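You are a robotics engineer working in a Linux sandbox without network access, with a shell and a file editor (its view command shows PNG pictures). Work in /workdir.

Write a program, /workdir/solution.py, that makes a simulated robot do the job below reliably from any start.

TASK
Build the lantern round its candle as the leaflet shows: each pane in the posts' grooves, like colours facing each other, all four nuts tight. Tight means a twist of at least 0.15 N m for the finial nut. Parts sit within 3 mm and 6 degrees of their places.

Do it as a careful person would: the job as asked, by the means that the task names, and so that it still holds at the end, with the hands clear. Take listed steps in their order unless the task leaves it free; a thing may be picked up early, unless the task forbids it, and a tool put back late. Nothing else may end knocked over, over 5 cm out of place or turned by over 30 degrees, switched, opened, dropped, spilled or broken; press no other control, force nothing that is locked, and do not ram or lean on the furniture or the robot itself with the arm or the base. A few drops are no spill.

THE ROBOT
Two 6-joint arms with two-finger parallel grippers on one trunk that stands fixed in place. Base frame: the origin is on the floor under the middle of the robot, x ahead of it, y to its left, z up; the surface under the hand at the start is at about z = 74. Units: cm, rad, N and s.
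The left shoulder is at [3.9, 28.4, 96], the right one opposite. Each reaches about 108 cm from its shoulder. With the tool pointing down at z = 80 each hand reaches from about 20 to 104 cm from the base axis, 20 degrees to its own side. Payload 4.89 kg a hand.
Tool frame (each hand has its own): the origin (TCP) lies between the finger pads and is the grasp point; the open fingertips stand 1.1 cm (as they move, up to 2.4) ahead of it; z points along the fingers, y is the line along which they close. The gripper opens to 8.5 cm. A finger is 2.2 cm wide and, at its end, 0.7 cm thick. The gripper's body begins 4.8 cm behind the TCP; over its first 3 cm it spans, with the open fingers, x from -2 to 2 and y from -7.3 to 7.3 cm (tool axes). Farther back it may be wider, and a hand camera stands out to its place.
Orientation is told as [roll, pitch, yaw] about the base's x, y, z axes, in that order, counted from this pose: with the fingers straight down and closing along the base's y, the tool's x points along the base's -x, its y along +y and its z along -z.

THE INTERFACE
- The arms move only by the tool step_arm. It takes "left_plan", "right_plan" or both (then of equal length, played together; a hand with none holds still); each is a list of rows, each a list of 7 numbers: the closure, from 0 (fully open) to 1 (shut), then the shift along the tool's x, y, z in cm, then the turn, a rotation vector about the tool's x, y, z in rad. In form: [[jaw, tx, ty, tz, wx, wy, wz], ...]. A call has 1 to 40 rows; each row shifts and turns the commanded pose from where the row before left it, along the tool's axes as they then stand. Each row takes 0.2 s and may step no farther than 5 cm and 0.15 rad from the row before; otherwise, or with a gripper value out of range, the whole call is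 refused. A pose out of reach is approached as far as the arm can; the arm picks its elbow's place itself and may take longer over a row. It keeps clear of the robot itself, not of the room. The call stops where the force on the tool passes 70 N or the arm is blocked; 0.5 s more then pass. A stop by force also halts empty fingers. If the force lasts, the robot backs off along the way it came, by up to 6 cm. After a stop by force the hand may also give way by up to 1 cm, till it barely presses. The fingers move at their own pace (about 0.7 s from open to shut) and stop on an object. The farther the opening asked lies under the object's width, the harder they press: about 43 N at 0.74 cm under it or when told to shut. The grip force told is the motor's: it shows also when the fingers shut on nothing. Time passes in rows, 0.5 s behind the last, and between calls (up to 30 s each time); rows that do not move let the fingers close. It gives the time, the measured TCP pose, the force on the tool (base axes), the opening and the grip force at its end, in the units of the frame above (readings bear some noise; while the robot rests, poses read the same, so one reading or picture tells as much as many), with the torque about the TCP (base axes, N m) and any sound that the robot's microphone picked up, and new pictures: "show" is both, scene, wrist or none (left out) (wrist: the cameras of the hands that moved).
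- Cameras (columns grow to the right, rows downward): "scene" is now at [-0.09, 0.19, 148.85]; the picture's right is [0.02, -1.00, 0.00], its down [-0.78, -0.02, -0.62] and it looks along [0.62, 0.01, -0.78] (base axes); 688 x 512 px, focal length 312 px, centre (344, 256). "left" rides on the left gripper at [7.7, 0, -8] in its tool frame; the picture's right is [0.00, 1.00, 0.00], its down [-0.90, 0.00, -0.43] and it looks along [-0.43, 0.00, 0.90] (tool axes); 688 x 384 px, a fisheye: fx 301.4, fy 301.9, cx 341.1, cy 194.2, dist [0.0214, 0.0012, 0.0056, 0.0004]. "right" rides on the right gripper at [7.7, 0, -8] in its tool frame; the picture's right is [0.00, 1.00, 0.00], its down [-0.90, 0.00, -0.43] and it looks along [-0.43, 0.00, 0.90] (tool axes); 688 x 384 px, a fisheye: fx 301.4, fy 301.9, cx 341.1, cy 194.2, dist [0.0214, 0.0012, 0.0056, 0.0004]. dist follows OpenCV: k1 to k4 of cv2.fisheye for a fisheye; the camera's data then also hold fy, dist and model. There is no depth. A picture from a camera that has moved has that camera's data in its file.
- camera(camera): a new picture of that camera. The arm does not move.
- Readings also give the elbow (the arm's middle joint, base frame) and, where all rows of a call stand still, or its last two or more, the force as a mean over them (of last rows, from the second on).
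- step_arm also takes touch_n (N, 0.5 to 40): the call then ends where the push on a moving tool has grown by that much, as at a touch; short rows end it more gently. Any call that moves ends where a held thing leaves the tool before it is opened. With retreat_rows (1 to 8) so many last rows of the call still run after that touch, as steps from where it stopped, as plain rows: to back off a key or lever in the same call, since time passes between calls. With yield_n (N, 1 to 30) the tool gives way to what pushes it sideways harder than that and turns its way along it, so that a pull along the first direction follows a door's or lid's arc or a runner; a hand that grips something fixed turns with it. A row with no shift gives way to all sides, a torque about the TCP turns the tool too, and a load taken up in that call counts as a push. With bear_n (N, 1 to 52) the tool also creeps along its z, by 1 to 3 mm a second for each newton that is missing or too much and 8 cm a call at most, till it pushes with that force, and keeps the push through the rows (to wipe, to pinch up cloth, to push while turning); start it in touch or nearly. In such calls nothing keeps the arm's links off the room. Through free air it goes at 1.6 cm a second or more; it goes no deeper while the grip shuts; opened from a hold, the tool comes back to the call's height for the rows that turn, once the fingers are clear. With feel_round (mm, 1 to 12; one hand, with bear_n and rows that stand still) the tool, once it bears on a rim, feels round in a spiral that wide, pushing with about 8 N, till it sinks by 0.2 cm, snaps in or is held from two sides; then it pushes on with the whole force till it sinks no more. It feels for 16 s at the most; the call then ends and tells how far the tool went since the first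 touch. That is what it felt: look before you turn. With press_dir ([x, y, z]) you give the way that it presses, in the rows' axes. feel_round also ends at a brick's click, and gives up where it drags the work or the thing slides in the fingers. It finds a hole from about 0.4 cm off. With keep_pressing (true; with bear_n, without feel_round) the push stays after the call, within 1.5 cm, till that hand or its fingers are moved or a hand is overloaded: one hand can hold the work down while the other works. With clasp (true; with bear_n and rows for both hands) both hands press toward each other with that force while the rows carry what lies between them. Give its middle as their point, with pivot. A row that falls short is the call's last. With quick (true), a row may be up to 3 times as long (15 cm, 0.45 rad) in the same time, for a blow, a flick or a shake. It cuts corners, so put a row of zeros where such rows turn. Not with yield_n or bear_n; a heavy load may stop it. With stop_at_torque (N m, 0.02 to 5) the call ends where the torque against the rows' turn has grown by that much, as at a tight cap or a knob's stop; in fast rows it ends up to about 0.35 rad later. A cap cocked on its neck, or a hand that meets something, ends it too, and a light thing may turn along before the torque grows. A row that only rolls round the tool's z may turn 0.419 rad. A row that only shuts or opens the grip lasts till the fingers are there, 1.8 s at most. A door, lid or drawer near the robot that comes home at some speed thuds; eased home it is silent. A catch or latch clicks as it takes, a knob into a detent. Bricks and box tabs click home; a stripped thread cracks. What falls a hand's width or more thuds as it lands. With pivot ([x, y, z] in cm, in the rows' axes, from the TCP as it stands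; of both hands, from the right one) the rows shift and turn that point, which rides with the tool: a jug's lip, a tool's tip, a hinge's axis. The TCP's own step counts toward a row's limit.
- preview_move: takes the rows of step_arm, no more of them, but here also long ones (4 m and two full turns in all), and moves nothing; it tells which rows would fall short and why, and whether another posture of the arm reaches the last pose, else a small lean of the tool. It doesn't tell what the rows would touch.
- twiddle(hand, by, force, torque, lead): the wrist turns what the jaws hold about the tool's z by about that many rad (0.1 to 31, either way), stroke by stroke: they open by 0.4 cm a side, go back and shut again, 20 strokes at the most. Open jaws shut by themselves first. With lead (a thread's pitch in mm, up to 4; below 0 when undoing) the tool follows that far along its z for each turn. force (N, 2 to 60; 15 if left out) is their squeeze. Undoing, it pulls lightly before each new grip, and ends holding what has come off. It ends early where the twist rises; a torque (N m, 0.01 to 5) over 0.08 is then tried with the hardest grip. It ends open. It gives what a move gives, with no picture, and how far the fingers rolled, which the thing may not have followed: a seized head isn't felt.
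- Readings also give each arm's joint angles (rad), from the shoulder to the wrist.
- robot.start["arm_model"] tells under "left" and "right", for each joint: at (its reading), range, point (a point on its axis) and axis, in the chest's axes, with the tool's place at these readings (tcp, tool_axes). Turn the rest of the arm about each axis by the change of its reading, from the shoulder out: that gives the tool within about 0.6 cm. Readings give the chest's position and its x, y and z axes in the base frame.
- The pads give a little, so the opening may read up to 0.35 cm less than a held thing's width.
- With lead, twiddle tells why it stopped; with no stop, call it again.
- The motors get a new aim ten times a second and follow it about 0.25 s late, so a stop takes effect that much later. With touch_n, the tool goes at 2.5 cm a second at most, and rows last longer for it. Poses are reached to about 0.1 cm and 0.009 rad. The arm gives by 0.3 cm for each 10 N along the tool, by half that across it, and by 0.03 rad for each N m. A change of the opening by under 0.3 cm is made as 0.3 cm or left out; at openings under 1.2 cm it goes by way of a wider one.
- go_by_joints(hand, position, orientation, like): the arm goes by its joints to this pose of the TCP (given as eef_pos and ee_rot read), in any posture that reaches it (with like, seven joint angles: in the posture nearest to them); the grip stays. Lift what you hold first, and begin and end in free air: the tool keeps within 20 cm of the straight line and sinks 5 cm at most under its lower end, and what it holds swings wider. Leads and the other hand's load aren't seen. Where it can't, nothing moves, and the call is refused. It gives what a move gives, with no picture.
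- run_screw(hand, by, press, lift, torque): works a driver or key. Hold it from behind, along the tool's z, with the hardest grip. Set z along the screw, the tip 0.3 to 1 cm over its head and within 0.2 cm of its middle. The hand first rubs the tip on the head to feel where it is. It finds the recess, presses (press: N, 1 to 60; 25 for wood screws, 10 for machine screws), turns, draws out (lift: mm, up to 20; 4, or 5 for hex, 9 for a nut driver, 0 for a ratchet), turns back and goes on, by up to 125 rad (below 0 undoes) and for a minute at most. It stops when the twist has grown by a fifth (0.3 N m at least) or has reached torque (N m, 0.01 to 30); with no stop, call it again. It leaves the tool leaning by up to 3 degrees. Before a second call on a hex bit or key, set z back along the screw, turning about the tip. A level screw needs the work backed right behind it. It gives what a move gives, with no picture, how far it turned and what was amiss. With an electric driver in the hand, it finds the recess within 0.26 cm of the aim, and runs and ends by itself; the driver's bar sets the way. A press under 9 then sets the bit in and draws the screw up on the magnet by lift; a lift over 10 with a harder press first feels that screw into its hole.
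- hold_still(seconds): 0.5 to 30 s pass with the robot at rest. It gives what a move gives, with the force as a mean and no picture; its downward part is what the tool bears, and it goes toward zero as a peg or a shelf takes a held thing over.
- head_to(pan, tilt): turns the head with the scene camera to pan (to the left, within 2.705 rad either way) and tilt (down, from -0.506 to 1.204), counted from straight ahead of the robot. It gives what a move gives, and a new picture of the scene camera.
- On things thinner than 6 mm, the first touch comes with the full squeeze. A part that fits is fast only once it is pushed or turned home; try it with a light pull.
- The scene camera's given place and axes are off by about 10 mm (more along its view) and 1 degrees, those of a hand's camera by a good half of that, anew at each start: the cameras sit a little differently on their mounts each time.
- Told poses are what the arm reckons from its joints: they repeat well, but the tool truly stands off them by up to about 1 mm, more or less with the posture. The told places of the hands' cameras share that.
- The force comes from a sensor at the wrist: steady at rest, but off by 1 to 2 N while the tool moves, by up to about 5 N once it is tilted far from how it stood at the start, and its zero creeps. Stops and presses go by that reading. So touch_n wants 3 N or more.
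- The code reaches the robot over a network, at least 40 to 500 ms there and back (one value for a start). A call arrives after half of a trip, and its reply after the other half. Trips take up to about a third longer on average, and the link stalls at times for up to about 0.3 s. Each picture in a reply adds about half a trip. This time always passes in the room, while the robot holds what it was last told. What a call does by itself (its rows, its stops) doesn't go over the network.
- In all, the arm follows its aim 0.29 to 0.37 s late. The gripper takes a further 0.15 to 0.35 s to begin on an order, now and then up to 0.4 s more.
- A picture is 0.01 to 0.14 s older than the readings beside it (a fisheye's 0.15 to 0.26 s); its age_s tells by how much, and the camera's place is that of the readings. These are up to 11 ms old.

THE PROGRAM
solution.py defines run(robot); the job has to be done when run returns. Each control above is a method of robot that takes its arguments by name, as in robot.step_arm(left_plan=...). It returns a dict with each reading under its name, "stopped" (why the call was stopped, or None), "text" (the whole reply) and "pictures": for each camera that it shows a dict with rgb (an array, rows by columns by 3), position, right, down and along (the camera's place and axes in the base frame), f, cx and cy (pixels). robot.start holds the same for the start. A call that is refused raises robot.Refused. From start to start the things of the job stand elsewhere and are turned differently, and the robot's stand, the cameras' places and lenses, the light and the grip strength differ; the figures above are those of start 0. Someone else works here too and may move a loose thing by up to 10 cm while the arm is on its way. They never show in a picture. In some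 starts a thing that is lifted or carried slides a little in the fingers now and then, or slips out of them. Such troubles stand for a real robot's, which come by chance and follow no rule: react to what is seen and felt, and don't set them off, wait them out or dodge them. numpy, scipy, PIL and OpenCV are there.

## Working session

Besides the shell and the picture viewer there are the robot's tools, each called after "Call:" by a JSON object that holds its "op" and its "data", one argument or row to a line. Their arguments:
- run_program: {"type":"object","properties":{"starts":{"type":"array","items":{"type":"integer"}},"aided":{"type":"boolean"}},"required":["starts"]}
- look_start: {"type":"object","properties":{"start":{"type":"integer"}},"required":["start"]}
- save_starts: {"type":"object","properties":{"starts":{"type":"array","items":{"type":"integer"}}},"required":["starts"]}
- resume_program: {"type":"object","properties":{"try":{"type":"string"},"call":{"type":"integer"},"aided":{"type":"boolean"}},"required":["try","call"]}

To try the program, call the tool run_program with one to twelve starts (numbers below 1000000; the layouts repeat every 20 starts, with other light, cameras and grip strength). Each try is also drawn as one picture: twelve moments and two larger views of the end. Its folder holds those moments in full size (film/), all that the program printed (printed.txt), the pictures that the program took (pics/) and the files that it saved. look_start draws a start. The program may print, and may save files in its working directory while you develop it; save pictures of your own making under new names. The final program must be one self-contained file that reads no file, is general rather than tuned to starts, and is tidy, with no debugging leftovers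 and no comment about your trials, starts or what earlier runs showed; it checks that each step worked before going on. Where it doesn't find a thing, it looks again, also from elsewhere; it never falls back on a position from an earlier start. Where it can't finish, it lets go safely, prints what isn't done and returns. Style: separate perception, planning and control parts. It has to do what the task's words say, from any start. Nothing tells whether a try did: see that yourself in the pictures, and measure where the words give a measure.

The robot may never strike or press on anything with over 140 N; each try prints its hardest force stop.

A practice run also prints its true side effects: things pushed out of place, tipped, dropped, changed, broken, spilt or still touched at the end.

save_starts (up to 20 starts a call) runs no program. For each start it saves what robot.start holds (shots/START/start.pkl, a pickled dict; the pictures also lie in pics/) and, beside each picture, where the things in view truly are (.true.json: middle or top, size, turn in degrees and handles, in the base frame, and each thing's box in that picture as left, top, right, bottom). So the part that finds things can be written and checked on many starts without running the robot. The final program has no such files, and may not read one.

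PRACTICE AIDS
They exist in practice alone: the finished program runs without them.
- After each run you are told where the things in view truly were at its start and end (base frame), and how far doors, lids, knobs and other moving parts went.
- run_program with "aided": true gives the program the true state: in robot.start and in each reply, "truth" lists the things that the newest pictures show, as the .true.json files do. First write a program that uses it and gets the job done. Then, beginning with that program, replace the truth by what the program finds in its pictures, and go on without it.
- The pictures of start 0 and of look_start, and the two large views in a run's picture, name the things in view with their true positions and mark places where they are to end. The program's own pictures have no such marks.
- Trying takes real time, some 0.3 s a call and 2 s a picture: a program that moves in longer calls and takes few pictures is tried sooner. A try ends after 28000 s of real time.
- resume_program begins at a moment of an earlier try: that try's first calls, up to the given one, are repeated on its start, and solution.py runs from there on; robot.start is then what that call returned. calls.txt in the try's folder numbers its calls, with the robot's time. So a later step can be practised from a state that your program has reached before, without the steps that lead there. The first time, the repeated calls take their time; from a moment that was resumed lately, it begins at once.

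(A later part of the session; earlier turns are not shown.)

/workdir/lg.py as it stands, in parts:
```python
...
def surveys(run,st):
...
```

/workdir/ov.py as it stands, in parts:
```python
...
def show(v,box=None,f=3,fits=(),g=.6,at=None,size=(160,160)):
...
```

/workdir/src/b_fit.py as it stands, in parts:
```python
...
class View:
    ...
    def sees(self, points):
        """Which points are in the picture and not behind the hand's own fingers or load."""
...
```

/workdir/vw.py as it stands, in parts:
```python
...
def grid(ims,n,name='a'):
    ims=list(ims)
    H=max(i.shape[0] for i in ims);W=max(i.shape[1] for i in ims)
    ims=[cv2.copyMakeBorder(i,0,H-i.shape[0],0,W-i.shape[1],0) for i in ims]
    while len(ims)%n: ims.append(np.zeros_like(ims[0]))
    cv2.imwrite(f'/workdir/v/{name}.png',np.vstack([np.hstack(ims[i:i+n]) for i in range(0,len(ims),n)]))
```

```bash
cd /workdir; cat src/g_job.py
```

```text
from f_screw import *
# =============================================================================
# The job
# =============================================================================

OUTWARD = {"left": 1, "right": -1}
NOMINAL_TABLE = 74.0
SURVEY_SPOTS = ((48, 32), (68, 32), (88, 32), (84, 9), (66, 9), (48, 9))
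CALIBRATION_POSES = (((0, 0, 28), 0, 0), ((0, 4, 20), -QUARTER, 0.4), ((0, -4, 19), -QUARTER, -0.45),
                     ((0, 4, 19), QUARTER, -0.45), ((0, 0, 18), QUARTER, 0), ((0, 0, 18), 0, 0))
ENTRY_SPOTS = sorted(((0.12 * (n + m % 2 / 2), 0.09 * m) for n in range(-3, 3) for m in range(-2, 3)),
                     key=lambda spot: np.hypot(spot[0], 1.5 * spot[1]))[:19]
PLACE_TOLERANCE, TURN_TOLERANCE = 0.3, np.radians(4)
TRIES = 5


class Job:
    """Keeps track of what is where, and builds the lantern part by part."""

    def __init__(self, robot):
        self.arms = {side: Arm(robot, side) for side in OUTWARD}
        self.table = NOMINAL_TABLE
        self.bases = {}             # the base's pose as each hand reckons it
        self.built = {}             # for each filled seat, the part, posed from the base
        self.tight = []             # the seats of the nuts that are tight
        self.loose = []             # all that stands beside the lantern
        self.screwing = None
        self.jostled = False        # whether the lantern may have been pushed since it was last located
        self.table_top = None
        self.surveys = 0

    # ---- what is where

    def lantern(self, side="left"):
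        base = self.bases[side]
        return [Thing("base", base)] + [Thing(part.kind, base @ part.pose, part.colour) for part in self.built.values()]

    def things(self, side="left", without=None):
        return [thing for thing in self.loose if thing is not without] + self.lantern(side)

    def hands(self):
        return {side: (arm.reach, arm.aim) for side, arm in self.arms.items()}

    def move_lantern(self, side, base):
        change = base @ inverse(self.bases[side])
        self.bases = {hand: change @ old for hand, old in self.bases.items()}

    # ---- moving about

    def safe_height(self, arm, tool):
        if not self.bases:
            return self.table + 22
        return max(safe_height(self.things(), frame, arm.held) for frame in (arm.aim, tool))

    def go(self, arm, tool):
        """Takes this hand to a pose, once the other one is out of the way."""
        for other in self.arms.values():
            if other is not arm:
                self.park(other)
        arm.travel(tool, self.safe_height(arm, tool))

    def park(self, arm):
        rest = tool_pose([45, 50 * OUTWARD[arm.side], self.table + 30])
        if gap(arm.aim, rest) > 1:
            arm.travel(rest, self.safe_height(arm, rest))

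    def view_from(self, arm, tool):
        self.go(arm, arm.reach.within(tool))
        return arm.loaded(arm.look())

    # ---- looking

    def survey_views(self, arm):
        """Pictures of the hand's half of the table. Each survey takes them from other places."""
        x, y = ((0, 0), (4, 5), (-4, -4))[self.surveys % 3]
        if not arm.held:
            arm.grip(FULL_OPENING)
        views = [self.view_from(arm, tool_pose([ahead + x, (aside + y) * OUTWARD[arm.side], self.table + 33],
                                               0, -0.2 if ahead < 80 else 0))
                 for ahead, aside in SURVEY_SPOTS]
        arm.wood = wood_tint(views, self.table)
        for view in views:
            view.wood = arm.wood
        return views

    def survey_both(self):
        views = {side: self.survey_views(arm) for side, arm in self.arms.items()}
        self.surveys += 1
        return views, Evidence(views["left"] + views["right"], self.table)

    def get_bearings(self):
        """Finds the base, calibrates each hand's camera on it, and maps the table."""
        self.bases = {}
        views, evidence = self.survey_both()
        base, bases = Finder(evidence).base(), {}
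        if base is None:
            raise Setback("the base isn't to be seen")
        for side in ("right", "left"):
            arm = self.arms[side]
            close = [self.view_from(arm, tool_pose(base[:3, 3] + offset, yaw, tilt))
                     for offset, yaw, tilt in CALIBRATION_POSES]
            fit, arm.mount = calibrate(close + views[side], base)
            print("      calibration", side, fit.share(), P(fit.pose), fit.mount_step) #DBG
            if fit.share() < 0.75:
                raise Setback("the base isn't where it was seen")
            bases[side] = fit.pose
            for view in views[side]:
                view.camera = view.tool @ arm.mount
        self.bases, self.table = bases, np.mean([base[2, 3] for base in bases.values()])
        self.take_stock(Evidence(views["left"] + views["right"], self.table))

    def take_stock(self, evidence):
        finder = Finder(evidence)
        self.loose = finder.all_round(self.bases["left"], Counter(seat.kind for seat in SEATS if seat not in self.built))
        self.table_top = finder.top
        print("\n      stock", [(t.name, *np.round(t.pose[:2, 3], 1).tolist()) for t in self.loose]) #DBG

    def survey(self):
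        """Maps the table anew, and follows the lantern if it has been moved."""
        views, evidence = self.survey_both()
        base, parts, views = self.bases["left"], list(self.built.values()), views["left"] + views["right"]
        fit = fit_lantern(views, base, parts, [], 0.5)
        print("      resurvey", fit.share(), P(inverse(base) @ fit.pose)) #DBG
        found = Finder(evidence).base(any(part.kind == "roof" for part in parts)) if fit.share() < 0.55 else None
        if found is not None:
            guess = upright([*found[:2, 3], base[2, 3]], yaw_of(base) + wrapped(yaw_of(found) - yaw_of(base), QUARTER))
            fit = max(fit, fit_lantern(views, guess, parts, [], 1.5), key=Fit.share)
        if fit.share() >= 0.55 and corner_shift(base, fit.pose) > 0.25:
            self.move_lantern("left", fit.pose)
            self.jostled = True
        self.take_stock(evidence)

    def locate_lantern(self, arm):
        """Measures the lantern's place from three sides. Returns the views."""
        base = self.bases[arm.side]
        spot = [*base[:2, 3], self.safe_height(arm, tool_pose(base[:3, 3])) + 1]
        views = [self.view_from(arm, arm.reach.upright_tool(spot, roll)) for roll in (-2.1, 0, 2.1)]
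        fit = fit_lantern(views, base, list(self.built.values()), self.loose, 0.4)
        print(f"      located {arm.side}: {len(fit.met)} {fit.share():.2f}", P(inverse(base) @ fit.pose)[[0, 1, 5]], self.jostled) #DBG
        if fit.share() >= 0.55:
            self.move_lantern(arm.side, fit.pose)
            self.jostled = False
        return views

    def sight_lantern(self, arm, view):
        """Checks that the lantern stands where it did, as far as the view shows it."""
        base = self.bases[arm.side]
        fit = fit_lantern([view], base, list(self.built.values()), self.loose, 0.2)
        print(f"      lantern: {len(fit.met)} {fit.share():.2f}", P(inverse(base) @ fit.pose)[[0, 1, 5]]) #DBG
        if len(fit.met) >= 30 and (fit.share() < 0.35 or corner_shift(base, fit.pose) > 0.5):
            self.jostled = True
            raise Setback("the lantern isn't where it was")

    def remeasure(self, arm, thing, view):
        found = measure_standing(view, thing, self.things(arm.side, thing))
        if found is None:
            raise Setback(f"the {thing.name} isn't where it was seen")
        thing.pose = found

    def look_over(self, transfer):
        """Checks from the safe height that the part is there, and how it stands; a post's grooves till they are plain."""
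        arm, thing = self.arms[transfer.side], transfer.thing
        pick, views = thing.pose @ transfer.grip, []
        arm.grip(HANDLING[thing.kind].opening)
        above = arm.reach.within(at_height(pick, self.safe_height(arm, pick) + 1))
        for tool in (above, *(arm.reach.upright_tool(above[:3, 3], roll) @ pose([-4, 0, -2]) for roll in (QUARTER, -QUARTER))):
            views.append(self.view_from(arm, tool))
            self.remeasure(arm, thing, views[-1])
            if thing.kind != "post":
                return
            thing.pose, clarity = grooves_ahead(views, thing.pose)
            print("      grooves", round(clarity, 2)) #DBG
            if clarity > 0.25:
                return

    def confirm(self, arm, part):
        """Looks at a part that was just put down. Returns its pose, or None where it can't be made out."""
        above = at_height(tool_pose(part.pose[:3, 3], yaw_of(arm.aim)), self.safe_height(arm, arm.aim) + 2)
        for tool in (above, above @ pose([-4, 3, -2]), above @ pose([-4, -3, -2])):
            found = measure_standing(self.view_from(arm, tool), part, self.things(arm.side), 0.25)
            if found is not None:
                return found
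        return None

    # ---- choosing

    def open_seats(self, name):
        return [seat for seat in SEATS if seat.name == name and seat not in self.built]

    def plan_to_seat(self, thing):
        return plan_assembly(self.hands(), thing, self.open_seats(thing.name), self.bases["left"], self.things())

    def plan_aside(self, thing):
        if thing.kind not in STANDS_ALONE:
            return None
        seats = open_spots(self.hands(), thing, self.bases["left"], self.things(), self.table_top)
        return plan_transfer(self.hands(), thing, seats, self.bases["left"], self.things())

    def choose(self, parts):
        """A transfer of one of the parts to a seat, or else to a spot from which it can get there."""
        for plan in (self.plan_to_seat, self.plan_aside):
            transfer = next(filter(None, map(plan, parts)), None)
            if transfer:
                return transfer
        raise Setback(f"no hand can get at the {parts[0].name}")

    # ---- picking up

    def take(self, arm, thing, grip):
        """Comes down on the thing with open fingers and grips it."""
        pick, handling = thing.pose @ grip, HANDLING[thing.kind]
        arm.move(at_height(pick, thing.top + 3.5))
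        if arm.feel(pick):
            raise Setback(f"something is in the way of the {thing.name}")
        arm.grip(0)
        if not handling.width[0] <= arm.opening <= handling.width[1]:
            raise Setback(f"the fingers didn't close on the {thing.name}")
        landing = between_pads(inverse(arm.pose) @ pick, thing.kind == "roof")
        arm.held = Thing(thing.kind, landing @ inverse(grip), thing.colour)

    def pick_up(self, transfer):
        arm, thing = self.arms[transfer.side], transfer.thing
        arm.grip(HANDLING[thing.kind].opening)
        self.go(arm, at_height(thing.pose @ transfer.grip, thing.top + 5))
        self.remeasure(arm, thing, arm.look())
        self.take(arm, thing, transfer.grip)
        self.loose.remove(thing)
        arm.move(arm.reach.within(raised(arm.aim, 3.2), SPARE_REACH), stride=0.8)

    # ---- putting down

    def line_up(self, arm, goal, entry):
        """Brings the load's foot just over the entry above the goal, allowing for any slide in the fingers."""
        def tool(height):
            return at_height(goal, self.bases[arm.side][2, 3] + entry + height) @ inverse(arm.held.pose)

        for _ in range(4):
            self.go(arm, arm.reach.within(tool(1.5), SPARE_REACH))
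            view = arm.look()
            if sits_steady(view, arm.held):
                break
            slide, before = measure_slide(view, arm.held), tool(0)
            if slide is None:
                raise Setback(f"the {arm.held.name} has slid in the fingers")
            arm.held.pose = slide @ arm.held.pose
            if corner_shift(before, tool(0)) < 0.15:
                break
        if gap(goal, self.bases[arm.side]) < BASE_HALF * 1.5:
            self.sight_lantern(arm, arm.loaded(view))
        arm.follow(tool(0.3), stride=1.0)
        arm.centre_load(goal)

    def enter(self, arm, goal):
        """Dips the load's foot from just over its entry into its hole or grooves, trying spot after spot round the goal."""
        top, start = arm.aim[2, 3], arm.height_over(goal)
        for x, y in ENTRY_SPOTS:
            arm.centre_load(goal @ pose([x, y, 0]))
            if not arm.feel(raised(arm.aim, -min(1.5, start + 0.4)), 4, 0.15) or arm.height_over(goal) < max(start - 1, 0.35):
                return
            print("      caught at", x, y, arm.height_over(goal), arm.force) #DBG
            self.jostled = True
            arm.follow(at_height(arm.aim, top))
        raise Setback(f"the {arm.held.name} doesn't go in")

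    def lower(self, arm, goal):
        """Lets the load down its rod or grooves till it stands."""
        for force in (6, 9, 12):
            if arm.height_over(goal) < 0.35:
                break
            if not arm.feel(raised(arm.aim, -max(arm.height_over(goal) - 1, 0)), force):
                arm.feel(raised(arm.aim, -arm.height_over(goal) - 0.4), force, 0.15)
            print("      lowered", force, round(arm.height_over(goal), 2), arm.force) #DBG
        if arm.height_over(goal) > 0.5:
            raise Setback(f"the {arm.held.name} doesn't go all the way down")

    def put_on(self, arm, goal):
        """Puts the load into its place in the lantern; a nut is started on its thread."""
        entry = HANDLING[arm.held.kind].entry
        if arm.held.kind == "nut":
            self.screwing = Screwing(arm)
            turn = yaw_of(self.screwing.wound_up(goal[:3, 3]) @ arm.held.pose)
            self.line_up(arm, upright(goal[:3, 3], turn), entry)
            self.screwing.start()
        else:
            self.line_up(arm, goal, entry)
            self.enter(arm, goal)
            self.lower(arm, goal)

    def set_down(self, arm, goal):
        """Stands the load on the table or in the rack, by touch."""
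        tool = goal @ inverse(arm.held.pose)
        self.go(arm, arm.reach.within(raised(tool, 4), SPARE_REACH))
        if not arm.feel(raised(tool, 0.8), 6):
            arm.feel(raised(tool, -0.8), 4, 0.15)

    def put_back(self, arm, thing):
        """Returns the load to where it was taken from; a post is stood on the table instead."""
        self.rise(arm)
        goals, base = [thing.pose], self.bases[arm.side]
        if thing.kind == "post":
            spots = open_spots(self.hands(), thing, base, self.things(), self.table_top)
            goals = [base @ seat.pose for seat in spots
                     if clearance(arm.reach, base @ seat.pose @ inverse(arm.held.pose), arm.held, self.things()) > 0.4] + goals
            slide = measure_slide(arm.look(), arm.held)
            if slide is not None:
                arm.held.pose = slide @ arm.held.pose
        self.set_down(arm, goals[0])
        arm.release(HANDLING[thing.kind].opening - 0.4)

    def rise(self, arm):
        height = max(arm.aim[2, 3], self.safe_height(arm, arm.aim))
        arm.follow(arm.reach.within(at_height(arm.aim, height), SPARE_REACH), stride=1.5)

    # ---- the whole

    def bring(self, transfer):
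        """Carries out a transfer. Returns the part as it then stands."""
        arm, thing = self.arms[transfer.side], transfer.thing
        print(f"   t={arm.reading['time_s']} {transfer.side} {thing.name} from", thing.pose[:2, 3], "yaw", round(yaw_of(thing.pose @ transfer.grip), 2), "tilt", round(lean_of(transfer.grip), 2), "to", transfer.place[:3, 3]) #DBG
        if self.jostled:
            self.locate_lantern(arm)
        part = Thing(thing.kind, self.bases[arm.side] @ transfer.place, thing.colour)
        self.pick_up(transfer)
        try:
            (self.put_on if transfer.seat in SEATS else self.set_down)(arm, part.pose)
        except Setback:
            if arm.held:
                print("      putting back") #DBG
                self.put_back(arm, thing)
            elif gap(arm.aim @ inverse(transfer.grip), part.pose) < 1:      # lost right over its place: it may be in
                arm.release(HANDLING[thing.kind].opening - 0.4)
                if self.confirm(arm, part) is not None:
                    return part
            raise
        arm.release(HANDLING[thing.kind].opening - 0.4)
        if thing.kind != "nut" or transfer.seat not in SEATS:
            if self.jostled:
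                self.locate_lantern(arm)
                part.pose = self.bases[arm.side] @ transfer.place
            found = self.confirm(arm, part)
            part.pose = part.pose if found is None else found
        return part

    def fill(self, name):
        """Puts one more part of this name into the lantern. Returns its seat."""
        parts = sorted((thing for thing in self.loose if thing.name == name), key=lambda thing: -thing.pose[0, 3])
        if not parts:
            raise Setback(f"no {name} is to be seen")
        for _ in range(3):
            transfer = self.choose(parts)
            self.look_over(transfer)
            transfer = self.choose([transfer.thing])
            part, base = self.bring(transfer), self.bases[transfer.side]
            miss = inverse(base @ transfer.place) @ part.pose
            print("      seated", P(miss)[[0, 1, 5]]) #DBG
            if transfer.seat in SEATS and gap(miss, pose()) < PLACE_TOLERANCE and abs(yaw_of(miss)) < TURN_TOLERANCE:
                self.built[transfer.seat] = Thing(part.kind, transfer.place @ miss if name == "roof" else transfer.place, part.colour)
                return transfer.seat
            self.loose.append(part)
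            parts = [part]
        raise Setback(f"the {name} doesn't come to sit right")

    def turn_post(self, post, turn):
        """Turns a post of the lantern a little, by shifting a pane that stands in its groove."""
        seat = min((seat for seat in self.built if seat.kind == "pane"), key=lambda seat: gap(seat.pose, post.pose))
        base = self.bases["left"]
        pane = Thing("pane", base @ seat.pose, seat.colour)
        others = [thing for thing in self.things() if thing.kind != "pane" or gap(thing.pose, pane.pose) > 1]
        transfer = plan_assembly(self.hands(), pane, [seat], base, others)
        if transfer is None:
            raise Setback("no hand can square the post")
        arm = self.arms[transfer.side]
        goal = self.bases[arm.side] @ seat.pose
        push = np.cross(np.sign(turn) * UP, goal[:3, 3] - (self.bases[arm.side] @ post.pose)[:3, 3]) / ROD_OFFSET
        arm.grip(HANDLING["pane"].opening)
        self.go(arm, raised(goal @ transfer.grip, 5))
        self.take(arm, Thing("pane", goal, seat.colour), transfer.grip)
        arm.centre_load(shifted(goal, GROOVE_PLAY * push))
        arm.centre_load(goal)
        arm.release(HANDLING["pane"].opening - 0.4)

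    def square_posts(self):
        """Checks that the panes have left the posts square, and sets them right if not."""
        arm, posts = self.arms["right"], [seat for seat in SEATS if seat.kind == "post"]
        for _ in range(5):
            views = self.locate_lantern(arm)
            turns = {post: measure_turn(views, self.bases[arm.side] @ post.pose, self.lantern(arm.side)) for post in posts}
            print("      turns", np.degrees(list(turns.values()))) #DBG
            worst = max(posts, key=lambda post: abs(turns[post]))
            if abs(turns[worst]) < TURN_TOLERANCE:
                return
            self.turn_post(worst, -turns[worst])
        print("A post stays a little out of square.")

    def fasten(self, seat):
        """Screws the nut that was last put on tight."""
        arm = self.screwing.arm
        position = (self.bases[arm.side] @ seat.pose @ grip_on("nut", 0, 0))[:3, 3]
        if np.linalg.norm(arm.aim[:3, 3] - position) > 1.5:
            arm.release(HANDLING["nut"].opening)
            self.go(arm, self.screwing.wound_up(position + 3.5 * UP))
            if arm.feel(self.screwing.wound_up(position)):
                raise Setback("something is in the way of the nut")
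        self.screwing.finish(position)
        self.tight.append(seat)

    def free_the_nuts(self):
        """Moves those nuts into the open that the finished lantern would keep the hands from."""
        base, seats = self.bases["left"], self.open_seats("nut")
        finished = [Thing("base", base)] + [Thing(seat.kind, base @ seat.pose) for seat in SEATS if seat.kind != "nut"]
        fixtures = [thing for thing in self.loose if thing.kind in ("leaflet", "board", "rack")]
        for nut in [thing for thing in self.loose if thing.kind == "nut" and gap(thing.pose, base) < 18]:
            if not plan_assembly(self.hands(), nut, seats, base, finished + fixtures):
                transfer = self.plan_aside(nut)
                if transfer:
                    self.look_over(transfer)
                    self.loose.append(self.bring(transfer))

    def free_hands(self):
        """Opens and raises the hands; what one still holds is first stood on whatever lies below it."""
        for arm in self.arms.values():
            if arm.held:
                arm.feel(at_height(arm.aim, self.table), 4)
            if arm.jaw == 1:
                arm.release(min(arm.opening + 1.5, FULL_OPENING))
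            self.rise(arm)

    def persist(self, step, *arguments):
        """Carries out a step; after a setback it looks round afresh and tries again."""
        for attempt in range(TRIES):
            try:
                if attempt:
                    self.free_hands()
                    if self.bases:
                        self.survey()
                return step(*arguments)
            except Setback as setback:
                if attempt == TRIES - 1:
                    raise
                print(f"Looking again: {setback}.")

    def build(self):
        self.persist(self.get_bearings)
        for name in [seat.name for seat in SEATS]:
            if name == "roof":
                self.persist(self.square_posts)
            seat = self.persist(self.fill, name)
            if name == "candle":
                self.persist(self.free_the_nuts)
            if name == "nut":
                self.persist(self.fasten, seat)

    def undone(self):
        return [seat.name for seat in SEATS if seat not in (self.tight if seat.kind == "nut" else self.built)]

    def withdraw(self):
        self.free_hands()
        for arm in self.arms.values():
            self.park(arm)


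def run(robot):
    job = Job(robot)
    try:
        job.build()
        print("The lantern is built, and its four nuts are tight.")
    except (Setback, robot.Refused) as setback:
        print(f"Stopping: {setback}. Not done: {', '.join(job.undone())}.")
    try:
        job.withdraw()
    except (Setback, robot.Refused) as setback:
        print(f"The hands couldn't be drawn back: {setback}.")
```

```bash
cd /workdir; cat ov.py lg.py m35.py m44.py m31.py; ls runs | tail -30
```

```text
import sys,glob,pickle
sys.path.insert(0,'/workdir/src')
from b_fit import *
from vw import grid
np.set_printoptions(precision=3,suppress=True,linewidth=170)
def P(T): return np.r_[T[:3,3],rotation_vector(T)]
def rdir(r): return glob.glob(f'/workdir/runs/{r:03d}_*')[0]
def lv(r,n):
    d=pickle.load(open(f'{rdir(r)}/view{n:03d}.pkl','rb')); v=View.__new__(View); v.load=[]; v.__dict__.update(d); v.rgb=v.rgb.astype(np.float32); return v
def show(v,box=None,f=3,fits=(),g=.6,at=None,size=(160,160)):
    if at is not None:
        c=v.project(np.array(at,float)); box=(int(np.clip(c[0]-size[0]/2,0,688-size[0])),int(np.clip(c[1]-size[1]/2,0,v.rgb.shape[0]-size[1])),*size)
    x0,y0,w,h=box or (0,0,688,v.rgb.shape[0])
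    a=(255*(np.clip(v.rgb[y0:y0+h,x0:x0+w,::-1],0,255)/255.)**g).astype(np.uint8)
    a=cv2.resize(a,None,fx=f,fy=f,interpolation=cv2.INTER_CUBIC)
    for model,T in fits:
        e=model(carry_points(inverse(T),v.eye)); W=carry_points(T,e.rows[:,0]); s=v.sees(W)
        for p,ok in zip(v.project(W),s):
            q=((p-[x0,y0]+.5)*f-.5)
            cv2.circle(a,(int(round(q[0])),int(round(q[1]))),1,(0,0,255) if ok else (255,128,0),-1)
    return a
def rdir(r): return glob.glob(f'/workdir/runs/{r:03d}_*')[0] if isinstance(r,int) else f'/workdir/runs/{r[0]:03d}_start{r[1]}'
"""parse logs: yields (run,start,view,caller,line)"""
from ov import *
import re,os
def entries(run,start):
    d=rdir((run,start)); f=d+'/log.txt'
    if not os.path.exists(f): f=d+'/printed.txt'
    cur=None; out=[]
    for l in open(f):
        m=re.search(r't=[\d.]+ (left|right) ([a-z ]+) from \[\s*(\S+)\s+(\S+?)\s*\] yaw (\S+) tilt (\S+)',l)
        if m: cur=dict(side=m[1],name=m[2],xy=(float(m[3]),float(m[4])),yaw=float(m[5]),tilt=float(m[6]))
        m=re.search(r'\[view (\d+) t=\d+ (\w+)\]\s+(standing|held) ([a-z ]+):',l)
        if m: out.append(dict(n=int(m[1]),by=m[2],what=m[3],name=m[4],cur=cur,line=l.strip()))
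    return out
def surveys(run,st):
    d=rdir((run,st)); out=[]; cur=[]
    for f in sorted(glob.glob(d+'/view*.pkl')):
        n=int(f[-7:-4]); v=lv((run,st),n)
        if 'survey_views' in v.by:
            cur.append(v)
            if len(cur)==12: out.append(cur); cur=[]
    from c_find import wood_tint
    for s in out:
        for h in (s[:6],s[6:]):
            w=wood_tint(h,74.02)
            for v in h: v.wood=w
    return out
from ov import *
from d_plan import *
import re,sys,os
def bases(r):
    out={}
    for l in open(rdir(r)+'/log.txt'):
        m=re.search(r'calibration (\w+) \S+ \[(.*?)\]',l)
        if m: a=np.array(m[2].split(),float); out[m[1]]=upright(a[:3],a[5])
    return out
if __name__=='__main__':
  for r in [(20,s) for s in (3,4,5,8,9,10,11,13)]:
    B=bases(r); L=open(rdir(r)+'/log.txt').read().split('\n'); npanes=0
    for i,l in enumerate(L):
        if re.search(r'confirm\]\s+standing \w+ pane',l): npanes+=1
        if re.search(r'standing roof',l) : break
        ns=re.findall(r'view (\d+) t=\d+ locate_lantern',l)
        m=re.search(r'located \w+: (\d+)',l)
        if not ns or int(m[1])<800: continue
        vs=[lv(r,int(n)) for n in ns]; b=B[vs[0].side]
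        parts=SEATS[:5+min(npanes+('True' in l),4)]
        b=fit_lantern(vs,b,parts,[],0.4).pose
        out=[]
        for s in SEATS[1:5]:
            others=[Thing(p.kind,b@p.pose) for p in parts if p is not s]
            f=fit_edges(vs,post_edges,b@s.pose,(.06,.06,0,0,0,.15),(6,3,1.5,1.5),hidden=lambda v,p:hidden_by(others,v.eye,p))
            out.append('%5.1f (%.2f %d)'%(np.degrees(P(inverse(b@s.pose)@f.pose)[5]),f.share(),len(f.met)))
        print(r,npanes,'F' if 'True' in l else ' ',*out)
from lg import *
from c_measure import *
from m35 import bases
import time
ims=[]
for r,k,kind,truth in (((21,12),1,'post',(64.9,30,57)),((21,16),1,'post',(43.6,35.8,0)),((21,19),3,'post',(52.5,15,94)),((21,2),1,'candle',(58.9,13.8,68)),((21,12),0,'post',None),((21,16),0,'candle',None),((20,11),1,'post',None)):
    vs=surveys(*r)[k]; B=bases(r)['left']
    if k==0:
        later=surveys(*r)[-1]
        for v,w in zip(vs,later): v.camera=v.tool@inverse(w.tool)@w.camera
    t=time.time(); ev=Evidence(vs,B[2,3]); F=Finder(ev)
    things=F.all_round(B,Counter(post=1,candle=1,nut=4,roof=int(r[0]==21)))+[Thing('base',B)]
    t1=time.time()
    like=[t for t in things if t.kind in (('base','roof','post') if kind=='post' else ('candle',))]
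    f=F.toppled(kind,'iron' if kind=='post' else 'wax',(0,.14,.28,.5,.75,1.0) if kind=='post' else (0,),like)
    print('\n==>',r,truth,f and carry_points(f.pose,UP*SHAPES[kind][0].height/2),round(t1-t,1),round(time.time()-t1,1))
from lg import *
from g_job import *
import time
class R: start=pickle.load(open('shots/0/start.pkl','rb'))
for (run,st,k,base,built) in ((19,8,2,(66,7.5),[0,1,2,3]),(19,5,2,(76,-2.5),[0,1,2,3]),(19,6,0,(66.05,2.55),[])):
    j=Job(R); j.table=74.03; j.bases={s:upright([*base,74.03]) for s in j.arms}
    j.built={SEATS[i]:SEATS[i] for i in built}
    t=time.time(); j.take_stock(Evidence(surveys(run,st)[k],j.table)); print('stock',time.time()-t,[(x.kind,round(np.degrees(yaw_of(x.pose)))) for x in j.loose if x.kind=='post'])
    for name in ('post','amber pane','nut'):
        parts=sorted((t for t in j.loose if t.name==name),key=lambda t:-t.pose[0,3])
        for q in range(4 if name=='post' else 1):
            parts[0].pose=parts[0].pose@upright([0,0,0],QUARTER*(name=='post'))
            t=time.time(); tr=j.choose(parts[:1]); print(name,tr.side,tr.seat in SEATS,tr.place[:3,3],round(lean_of(tr.grip),2),round(time.time()-t,1))
017_start4
018_start0
019_start1
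019_start2
019_start3
019_start4
019_start5
019_start6
019_start7
019_start8
020_start10
020_start11
020_start13
020_start3
020_start4
020_start5
020_start8
020_start9
021_start0
021_start1
021_start12
021_start14
021_start15
021_start16
021_start17
021_start18
021_start19
021_start2
021_start6
021_start7
```

```bash
cd /workdir; for s in 12 16; do echo == $s; cut -c1-260 runs/021_start$s/log.txt | head -75; done
```

```text
== 12
roof 0.77
base 0.74
      calibration right 0.978328173374613 [65.976 -2.547 74.014  0.     0.    -0.001] [-0.112 -0.492  0.882 -0.007  0.002 -0.002]
      calibration left 0.9779802581624905 [65.978 -2.56  73.934  0.     0.    -0.001] [-0.891  0.327  0.174  0.019 -0.     0.001]
roof 0.78
board 0.76
rack 0.55
posts [0.83, 0.71, 0.77, 0.8]
pane violet 0.97 -0.3; 0.0; pane violet 0.99 -0.3; -0.1; pane amber 0.95 -0.6; -0.2; pane amber 0.95 -0.6; -0.3; candle 0.81; nut 0.86; nut 0.82; nut 0.8; nut 0.8; 
      stock [('leaflet', 85.2, -4.0), ('roof', 39.8, 13.5), ('board', 69.0, 16.5), ('rack', 75.0, -27.2), ('post', 71.7, 20.3), ('post', 65.2, 19.2), ('post', 66.3, 12.7), ('post', 72.8, 13.8), ('violet pane', 74.3, -33.5), ('violet pane', 74.7, -29.5), ('ambe
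   [view 24 t=153 look_over]      standing candle: 0.97 [0.183 0.081 0.   ]
   t=153.0 right candle from [ 59.433 -15.419] yaw 0.52 tilt 0.0 to [0.  0.  1.2]
   [view 25 t=159 pick_up]      standing candle: 0.99 [0.039 0.045 0.   ]
   [view 26 t=175 line_up]      held candle: 0.74 [-0.066  0.032]
      lantern: 70 0.96 [-0.007  0.062 -0.   ]
   [view 27 t=190 confirm]      standing candle: 1.00 [-0.031  0.052  0.   ]
      seated [-0.031  0.052  0.   ]
   [view 28 t=198 look_over]      standing nut: 1.00 [ 0.111 -0.032  0.   ]
   t=197.9 right nut from [76.361 -5.282] yaw -0.26 tilt 0.0 to [-18.468 -13.704   0.   ]
   [view 29 t=203 pick_up]      standing nut: 1.00 [-0.004  0.045  0.   ]
   [view 30 t=232 confirm]      standing nut: 1.00 [ 0.065 -0.013  0.   ]
   [view 31 t=250 look_over]      standing post: 0.98 [0.067 0.034 0.002]
      grooves 0.87
   t=250.2 left post from [72.836 13.801] yaw -1.41 tilt 0.0 to [5.2 5.2 1.2]
   [view 32 t=254 pick_up]      standing post: 0.99 [-0.005  0.002 -0.004]
   [view 33 t=270 line_up]      held post: 0.98 [ 0.014  0.019  0.047  0.006 -0.003  0.001]
      lantern: 74 0.97 [-0.     0.013 -0.002]
      lowered 6 0.07 [0.5 0.2 1.2]
   [view 34 t=295 confirm]      standing post: 0.92 [-0.03  -0.075 -0.011]
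      seated [-0.03  -0.075 -0.011]
   [view 35 t=300 look_over]      standing post: 1.00 [0.087 0.013 0.009]
      grooves 1.09
   t=300.5 left post from [71.827 20.302] yaw -2.98 tilt 0.0 to [-5.2  5.2  1.2]
   [view 36 t=304 pick_up]      standing post: 1.00 [-0.024 -0.025 -0.004]
   [view 37 t=319 line_up]      held post: 0.98 [ 0.004  0.004  0.052  0.005 -0.003  0.001]
      lantern: 224 0.88 [ 0.02  0.03 -0.  ]
      lowered 6 0.05 [0.8 0.  0.9]
   [view 38 t=338 confirm]      standing post: 1.00 [-0.027  0.047  0.008]
      seated [-0.027  0.047  0.008]
   [view 39 t=346 look_over]      standing post: 1.00 [0.09  0.029 0.009]
      grooves 0.56
   t=345.8 left post from [66.341 12.767] yaw -1.41 tilt 0.0 to [-5.2 -5.2  1.2]
   [view 40 t=350 pick_up]      standing post: 0.97 [-0.021 -0.01  -0.008]
   [view 41 t=365 line_up]      held post: 0.93 [ 0.008 -0.009  0.009  0.009 -0.002 -0.001]
      lantern: 241 0.82 [ 0.032 -0.014  0.002]
      lowered 6 0.01 [0.1 0.8 1.9]
   [view 42 t=388 confirm]      standing post: 0.94 [-0.044 -0.096 -0.005]
      seated [-0.044 -0.096 -0.005]
   [view 43 t=395 look_over]      standing post: 0.99 [0.057 0.033 0.006]
      grooves 0.56
   t=394.6 left post from [65.275 19.285] yaw -2.98 tilt 0.0 to [ 5.2 -5.2  1.2]
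   [view 44 t=401 pick_up]      standing post: 1.00 [0.037 0.018 0.004]
Looking again: the post left the left hand.
      resurvey 0.8030759951749096 [ 0.042  0.015  0.     0.     0.    -0.001]
board 0.8
rack 0.58
roof 0.52
posts [0.0, 0.0, 0.0, 0.0]
post 0.17; pane violet 0.98 0.1; 0.1; pane violet 0.99 0.2; 0.0; pane amber 0.95 -0.4; 0.1; pane amber 0.94 -0.1; -0.1; nut 0.85; nut 0.8; nut 0.78; nut 0.77; 
      stock [('leaflet', 85.2, -4.0), ('board', 69.0, 16.5), ('rack', 74.8, -27.5), ('roof', 40.2, 13.5), ('violet pane', 74.2, -33.4), ('violet pane', 74.6, -29.3), ('amber pane', 75.0, -25.9), ('amber pane', 75.3, -21.6), ('nut', 75.5, -38.8), ('nut', 55.0, 
Looking again: no post is to be seen.
      resurvey 0.8008644643408459 [ 0.039  0.042  0.     0.     0.    -0.   ]
board 0.82
roof 0.8
rack 0.55
posts [0.0, 0.0, 0.0, 0.0]
post 0.19; pane violet 0.98 -0.4; -0.6; pane violet 0.98 -0.4; -0.5; pane amber 0.98 -0.4; -0.3; pane amber 0.96 -0.3; -0.4; nut 0.85; nut 0.83; nut 0.81; nut 0.79; 
      stock [('leaflet', 85.2, -4.2), ('board', 68.8, 16.2), ('roof', 39.8, 13.5), ('rack', 75.2, -27.2), ('violet pane', 74.3, -33.6), ('violet pane', 74.6, -29.6), ('amber pane', 75.0, -25.6), ('amber pane', 75.1, -21.5), ('nut', 75.5, -38.8), ('nut', 53.2, 
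Looking again: no post is to be seen.
      resurvey 0.8160575194727382 [ 0.03   0.025  0.     0.     0.    -0.   ]
board 0.82
roof 0.79
rack 0.55
posts [0.0, 0.0, 0.0, 0.0]
post 0.13; pane violet 0.97 -0.3; 0.0; pane violet 0.99 -0.3; -0.1; pane amber 0.96 -0.6; -0.2; pane amber 0.95 -0.5; -0.3; nut 0.85; nut 0.81; nut 0.81; nut 0.79; 
== 16
roof 0.74
base 0.72
      calibration right 0.9652996845425867 [71.051  2.521 74.085  0.     0.    -0.001] [ 0.26   0.288  0.549 -0.005  0.006 -0.003]
      calibration left 0.9766037735849057 [70.964  2.462 74.07   0.     0.    -0.001] [-0.211  0.424 -0.067 -0.008 -0.003 -0.002]
roof 0.8
board 0.79
rack 0.6
posts [0.9, 0.68, 0.67, 0.85]
pane violet 0.98 0.2; 0.0; pane violet 0.98 0.3; 0.1; pane amber 0.98 -0.1; -0.1; pane amber 0.99 0.0; 0.0; candle 0.86; nut 0.84; nut 0.83; nut 0.82; nut 0.8; 
      stock [('leaflet', 90.2, 2.5), ('roof', 57.5, 22.2), ('board', 79.2, 23.5), ('rack', 67.5, -16.8), ('post', 80.2, 28.1), ('post', 74.7, 24.5), ('post', 78.3, 18.9), ('post', 83.8, 22.5), ('violet pane', 70.9, -21.4), ('violet pane', 68.6, -18.1), ('amber
   [view 24 t=131 look_over]      standing candle: 0.96 [0.188 0.044 0.   ]
   t=131.4 left candle from [48.438  7.294] yaw -0.0 tilt 0.0 to [0.  0.  1.2]
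   [view 25 t=139 pick_up]      standing candle: 0.81 [ 0.035 -0.004  0.   ]
   [view 26 t=157 line_up]      held candle: 0.65 [-0.05  0.05]
      lantern: 60 0.97 [0.016 0.009 0.   ]
   [view 27 t=167 confirm]      standing candle: 0.97 [-0.024  0.008  0.   ]
      seated [-0.024  0.008  0.   ]
   [view 28 t=189 look_over]      standing nut: 0.75 [ 0.076 -0.179  0.   ]
   t=189.2 left nut from [59.326 -1.929] yaw -2.62 tilt 0.0 to [-22.205 -13.478   0.   ]
   [view 29 t=194 pick_up]      standing nut: 1.00 [0.036 0.05  0.   ]
   [view 30 t=219 confirm]      standing nut: 0.68 [-0.096 -0.057  0.   ]
   [view 31 t=222 confirm]      standing nut: 1.00 [-0.113  0.041  0.   ]
   [view 32 t=233 look_over]      standing post: 1.00 [ 0.302 -0.069  0.013]
      grooves 1.27
   t=233.2 left post from [84.105 22.636] yaw -2.55 tilt 0.0 to [5.2 5.2 1.2]
   [view 33 t=237 pick_up]      standing post: 1.00 [0.022 0.033 0.003]
   [view 34 t=256 line_up]      held post: 0.92 [ 0.011  0.052  0.053  0.009 -0.003  0.   ]
      lantern: 119 0.83 [-0.001  0.033  0.   ]
      lowered 6 0.04 [-1.3 -0.1  1.1]
   [view 35 t=280 confirm]      standing post: 0.93 [-0.029 -0.047 -0.003]
      seated [-0.029 -0.047 -0.003]
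   [view 36 t=286 look_over]      standing post: 1.00 [ 0.272 -0.003  0.014]
      grooves 0.85
   t=285.9 left post from [80.45 28.21] yaw 0.59 tilt 0.0 to [-5.2  5.2  1.2]
   [view 37 t=290 pick_up]      standing post: 1.00 [ 0.016 -0.     0.   ]
   [view 38 t=304 line_up]      held post: 0.74 [ 0.012  0.031  0.007 -0.002  0.004  0.001]
      SLID post: 0.99 [-0.176  0.054  0.436  0.     0.012 -0.001]
   [view 39 t=307 line_up]      held post: 0.98 [-0.007  0.047  0.008 -0.001 -0.    -0.001]
      lantern: 66 0.76 [0.018 0.005 0.002]
      lowered 6 3.73 [ 3.6  0.3 -1.6]
      lowered 9 -0.21 [2.48 0.29 5.01]
   [view 40 t=330 confirm]      standing post: 0.89 [-0.039 -0.001 -0.002]
      seated [-0.039 -0.001 -0.002]
   [view 41 t=338 look_over]      standing post: 0.99 [ 0.346 -0.126  0.013]
      grooves 0.83
   t=337.6 left post from [78.639 19.017] yaw -0.98 tilt 0.0 to [-5.2 -5.2  1.2]
   [view 42 t=342 pick_up]      standing post: 0.99 [-0.003  0.046  0.   ]
   [view 43 t=358 line_up]      held post: 0.91 [-0.006  0.048  0.029  0.011 -0.002  0.   ]
      lantern: 228 0.82 [0.033 0.03  0.002]
      lowered 6 0.08 [ 0.3  0.2 -0.6]
   [view 44 t=383 confirm]      standing post: 0.94 [-0.081  0.071 -0.003]
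      seated [-0.081  0.071 -0.003]
   [view 45 t=390 look_over]      standing post: 1.00 [ 0.279 -0.096  0.017]
      grooves 0.4
   t=390.3 left post from [74.972 24.542] yaw -2.55 tilt 0.0 to [ 5.2 -5.2  1.2]
   [view 46 t=396 pick_up]      standing post: 1.00 [0.061 0.003 0.005]
   [view 47 t=414 line_up]      held post: 0.54 [ 0.024  0.05   0.004  0.012  0.002 -0.001]
      SLID post: 0.68 [-0.198  0.012  0.273 -0.002  0.161  0.006]
      putting back
   [view 48 t=416 put_back]      SLID post: 0.75 [-0.189  0.007  0.261 -0.003  0.157  0.007]
Looking again: the post has slid in the fingers.
      resurvey 0.8320337881741391 [ 0.016  0.03   0.     0.     0.    -0.005]
board 0.83
roof 0.71
rack 0.59
posts [0.0, 0.0, 0.0, 0.0]
post 0.4; pane violet 0.97 0.4; 0.1; pane violet 0.99 -0.1; 0.0; pane amber 0.98 0.4; -0.2; pane amber 0.98 0.1; 0.0; nut 0.82; nut 0.82; nut 0.8; nut 0.79; 
      stock [('leaflet', 90.2, 2.5), ('board', 79.2, 23.5), ('roof', 57.5, 22.2), ('rack', 67.5, -16.8), ('violet pane', 70.9, -21.2), ('violet pane', 68.7, -18.4), ('amber pane', 65.9, -14.9), ('amber pane', 63.9, -11.8), ('nut', 53.5, -24.5), ('nut', 56.2, 9
Looking again: no post is to be seen.
      resurvey 0.8319950586781965 [ 0.037  0.033  0.     0.     0.    -0.004]
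board 0.84
roof 0.8
rack 0.57
posts [0.0, 0.0, 0.0, 0.0]
post 0.28; pane violet 0.98 -0.3; 0.0; pane violet 0.98 -0.2; 0.0; pane amber 0.98 -0.2; 0.0; pane amber 0.98 0.0; 0.1; nut 0.84; nut 0.84; nut 0.82; nut 0.8; 
```

```bash
cd /workdir; cat vw.py; cat > m45.py <<'E'
from lg import *
from c_measure import *
vs=surveys(21,2)[1]
ims=[]
for v in vs:
    p=np.array([[58.9,13.8,76.2]])
    if v.sees(p)[0]: ims.append(show(v,at=p[0],size=(110,110),f=3,g=.8))
grid(ims[:8],4)
E
python3 m45.py; grep -n "left the\|SLID" runs/0{19,20,21}*/log.txt | cut -c1-150
```

```text
import pickle,cv2,numpy as np
def load(r): 
    import glob
    return pickle.load(open(glob.glob(f'/workdir/runs/{r:03d}_*/shots.pkl')[0],'rb'))
def z(im,x0,y0,w,h,f,g=.6):
    a=im[y0:y0+h,x0:x0+w,::-1]
    a=(255*(a/255.)**g).astype(np.uint8)
    return cv2.resize(a,None,fx=f,fy=f,interpolation=cv2.INTER_CUBIC)
def grid(ims,n,name='a'):
    ims=list(ims)
    H=max(i.shape[0] for i in ims);W=max(i.shape[1] for i in ims)
    ims=[cv2.copyMakeBorder(i,0,H-i.shape[0],0,W-i.shape[1],0) for i in ims]
    while len(ims)%n: ims.append(np.zeros_like(ims[0]))
    cv2.imwrite(f'/workdir/v/{name}.png',np.vstack([np.hstack(ims[i:i+n]) for i in range(0,len(ims),n)]))
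runs/019_start7/log.txt:163:Looking again: the nut left the right hand.
runs/019_start8/log.txt:45:Looking again: the post left the left hand.
runs/020_start3/log.txt:107:      SLID roof: 0.81 [-0.059  0.03   0.047 -0.002  0.001 -0.001]
runs/020_start5/log.txt:51:      SLID post: 0.98 [ 0.005 -0.019  0.326  0.006  0.006  0.   ]
runs/020_start8/log.txt:62:      SLID post: 0.96 [-0.07  -0.037  0.298  0.001  0.005 -0.001]
runs/020_start8/log.txt:173:Looking again: the nut left the left hand.
runs/021_start12/log.txt:53:Looking again: the post left the left hand.
runs/021_start15/log.txt:80:      SLID violet pane: 0.80 [-0.001  0.086 -0.005 -0.    -0.003  0.003]
runs/021_start15/log.txt:89:      SLID violet pane: 0.81 [-0.044  0.092  0.016 -0.    -0.004  0.001]
runs/021_start16/log.txt:37:      SLID post: 0.99 [-0.176  0.054  0.436  0.     0.012 -0.001]
runs/021_start16/log.txt:58:      SLID post: 0.68 [-0.198  0.012  0.273 -0.002  0.161  0.006]
runs/021_start16/log.txt:60:   [view 48 t=416 put_back]      SLID post: 0.75 [-0.189  0.007  0.261 -0.003  0.157  0.007]
runs/021_start17/log.txt:23:      SLID post: 0.78 [-0.003 -0.011  0.059  0.004 -0.005 -0.005]
runs/021_start18/log.txt:54:      SLID post: 0.99 [-0.018 -0.006  0.276 -0.001  0.018  0.002]
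runs/021_start18/log.txt:67:      SLID amber pane: 1.00 [ 0.001  0.011  0.658 -0.004 -0.003 -0.005]
runs/021_start18/log.txt:113:Looking again: the nut left the right hand.
runs/021_start18/log.txt:123:Looking again: the nut left the right hand.
runs/021_start18/log.txt:187:Looking again: the nut left the right hand.
runs/021_start19/log.txt:43:      SLID post: 0.69 [-0.037 -0.003 -0.034  0.022  0.048 -0.002]
runs/021_start19/log.txt:45:   [view 60 t=436 put_back]      SLID post: 0.68 [ 0.347 -0.072 -0.508  0.014  0.004 -0.   ]
runs/021_start2/log.txt:14:Looking again: the candle left the left hand.
```

View /workdir/v/a.png

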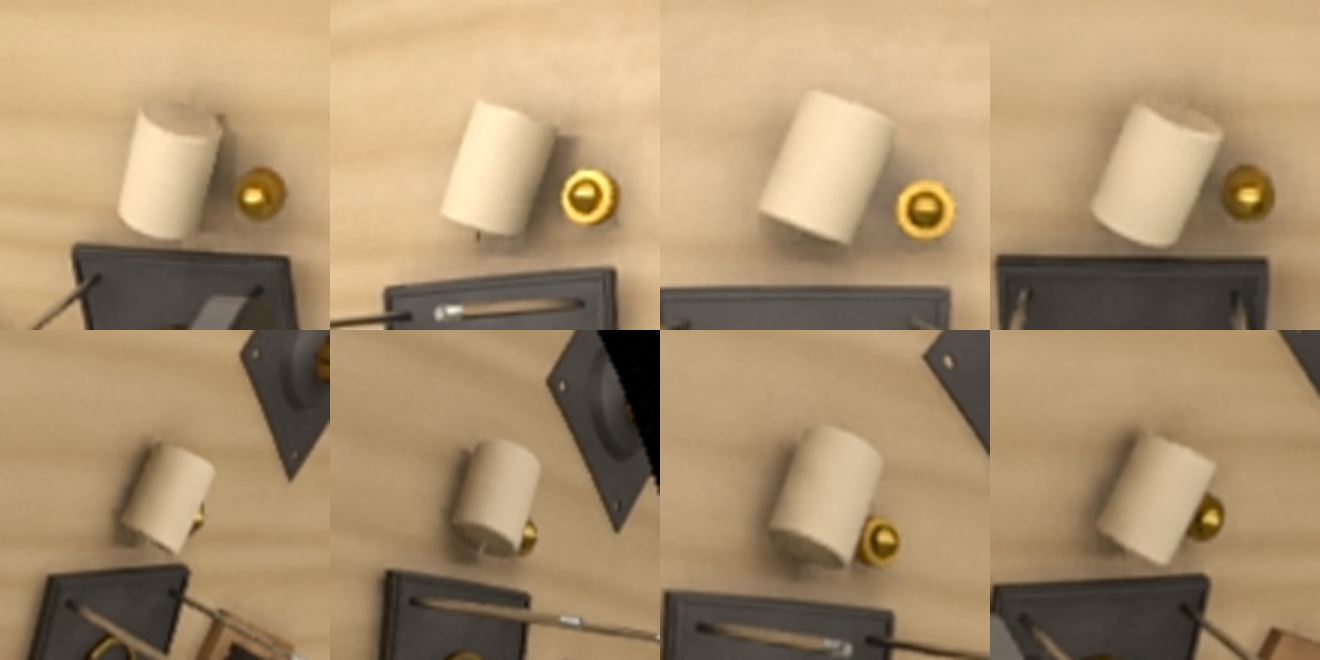

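```bash
cd /workdir; cp -r src old/src_c; sed -n 10,40p runs/021_start2/log.txt | cut -c1-250; grep -o "post 0\.[0-9]*;" runs/019*/log.txt | sort | uniq -c | sort -k3 | tail -30; sed -n 40,50p runs/019_start8/log.txt | cut -c1-250
```

```text
      stock [('leaflet', 90.2, 12.5), ('board', 75.5, 29.5), ('roof', 49.2, 31.0), ('rack', 77.2, -9.2), ('post', 79.7, 31.6), ('post', 73.4, 33.7), ('post', 71.3, 27.4), ('post', 77.6, 25.3), ('violet pane', 78.9, -15.0), ('violet pane', 77.7, -11.1
   [view 24 t=176 look_over]      standing candle: 0.96 [ 0.132 -0.054  0.   ]
   t=175.7 left candle from [52.882 16.446] yaw -0.0 tilt 0.0 to [0.  0.  1.2]
   [view 25 t=187 pick_up]      standing candle: 0.91 [0.04  0.004 0.   ]
Looking again: the candle left the left hand.
      resurvey 0.9421965317919075 [-0.043  0.021  0.     0.     0.    -0.   ]
board 0.79
roof 0.79
rack 0.63
posts [0.77, 0.66, 0.69, 0.8]
pane violet 0.99 0.0; -0.3; pane violet 0.99 -0.1; -0.1; pane amber 0.97 -0.0; -0.1; pane amber 0.97 -0.1; -0.1; candle 0.34; nut 0.8; nut 0.79; nut 0.79; nut 0.75; 
      stock [('leaflet', 90.2, 12.5), ('board', 75.5, 29.8), ('roof', 49.5, 31.2), ('rack', 77.2, -9.0), ('post', 79.7, 31.9), ('post', 73.4, 33.9), ('post', 71.3, 27.6), ('post', 77.6, 25.6), ('violet pane', 78.8, -14.8), ('violet pane', 77.8, -11.0
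Looking again: no candle is to be seen.
      resurvey 0.9526411657559198 [-0.018 -0.002  0.     0.     0.     0.   ]
board 0.79
roof 0.7
rack 0.64
posts [0.92, 0.85, 0.94, 0.94]
pane violet 0.98 -0.4; -0.3; pane violet 0.98 -0.2; -0.2; pane amber 0.98 -0.1; -0.1; pane amber 0.98 0.0; 0.0; candle 0.4; nut 0.8; nut 0.79; nut 0.79; nut 0.77; 
      stock [('leaflet', 90.2, 12.5), ('board', 75.5, 29.5), ('roof', 49.8, 31.0), ('rack', 77.2, -9.0), ('post', 79.7, 31.6), ('post', 73.4, 33.7), ('post', 71.3, 27.4), ('post', 77.6, 25.3), ('violet pane', 78.9, -15.2), ('violet pane', 77.7, -11.2
Looking again: no candle is to be seen.
      resurvey 0.9660657476139979 [-0.018  0.012  0.     0.     0.    -0.   ]
board 0.8
roof 0.64
rack 0.63
posts [0.9, 0.8, 0.86, 0.79]
pane violet 0.98 -0.1; -0.3; pane violet 0.98 0.0; -0.3; pane amber 0.99 -0.0; 0.0; pane amber 0.98 -0.1; 0.0; candle 0.36; nut 0.81; nut 0.8; nut 0.79; nut 0.77; 
      stock [('leaflet', 90.2, 12.5), ('board', 75.5, 29.5), ('roof', 49.2, 31.0), ('rack', 77.2, -9.0), ('post', 79.7, 31.6), ('post', 73.4, 33.7), ('post', 71.3, 27.4), ('post', 77.6, 25.3), ('violet pane', 78.8, -14.9), ('violet pane', 77.6, -11.0
Looking again: no candle is to be seen.
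      resurvey 0.9529298751200769 [-0.041  0.023  0.     0.     0.     0.   ]
board 0.79
      seated [-0.072 -0.07   0.     0.     0.     0.036]
   [view 39 t=296 look_over]      standing post: 0.92 0.79 [ 0.227  0.267  0.     0.     0.    -0.003]
      grooves 0.48
   t=295.6 left post from [75.176 36.825] yaw -1.42 tilt 0.0 to [-5.2 -5.2  1.2]
   [view 40 t=299 pick_up]      standing post: 0.98 0.82 [0.001 0.004 0.    0.    0.    0.006]
Looking again: the post left the left hand.
      resurvey left 0.8227236099919419 [ 0.004  0.008  0.     0.     0.    -0.003]
      resurvey right 0.7805325987144169 [-0.007 -0.124  0.     0.     0.    -0.007]
board 0.82
roof 0.78
rack 0.55
```

```bash
cd /workdir; grep -h -o "candle 0\.[0-9]*;" runs/0{19,20,21}*/log.txt | sort | uniq -c; grep -h "held candle" runs/0{20,21}*/log.txt | cut -c1-100; nproc; free -g | head -2
```

```text
      1 candle 0.08;
      8 candle 0.09;
      5 candle 0.11;
      2 candle 0.12;
      2 candle 0.14;
      3 candle 0.15;
      3 candle 0.17;
      2 candle 0.18;
      3 candle 0.19;
      6 candle 0.1;
      3 candle 0.21;
      1 candle 0.22;
      1 candle 0.23;
      3 candle 0.2;
      1 candle 0.33;
      1 candle 0.34;
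      1 candle 0.36;
      1 candle 0.4;
      1 candle 0.65;
      1 candle 0.72;
      1 candle 0.74;
      3 candle 0.77;
      2 candle 0.78;
      1 candle 0.79;
      4 candle 0.81;
      1 candle 0.82;
      3 candle 0.83;
      5 candle 0.85;
      3 candle 0.86;
      3 candle 0.87;
      1 candle 0.8;
   [view 26 t=148 line_up]      held candle: 0.63 [-0.005  0.072]
   [view 26 t=148 line_up]      held candle: 0.71 [-0.073  0.037]
   [view 26 t=171 line_up]      held candle: 0.65 [-0.037  0.054]
   [view 26 t=171 line_up]      held candle: 0.78 [-0.044  0.081]
   [view 26 t=158 line_up]      held candle: 0.65 [-0.059  0.059]
   [view 26 t=173 line_up]      held candle: 0.73 [-0.031  0.007]
   [view 40 t=230 line_up]      held candle: 0.69 [-0.077 -0.04 ]
   [view 26 t=148 line_up]      held candle: 0.62 [-0.064  0.122]
   [view 26 t=195 line_up]      held candle: 0.67 [-0.02   0.037]
   [view 26 t=175 line_up]      held candle: 0.74 [-0.066  0.032]
   [view 26 t=163 line_up]      held candle: 0.69 [-0.08   0.011]
   [view 26 t=157 line_up]      held candle: 0.65 [-0.05  0.05]
   [view 26 t=184 line_up]      held candle: 0.69 [-0.055  0.047]
   [view 26 t=196 line_up]      held candle: 0.73 [-0.06  -0.009]
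   [view 52 t=361 line_up]      held candle: 0.64 [-0.089  0.086]
2
               total        used        free      shared  buff/cache   available
Mem:               3           0           3           0           0           3
```

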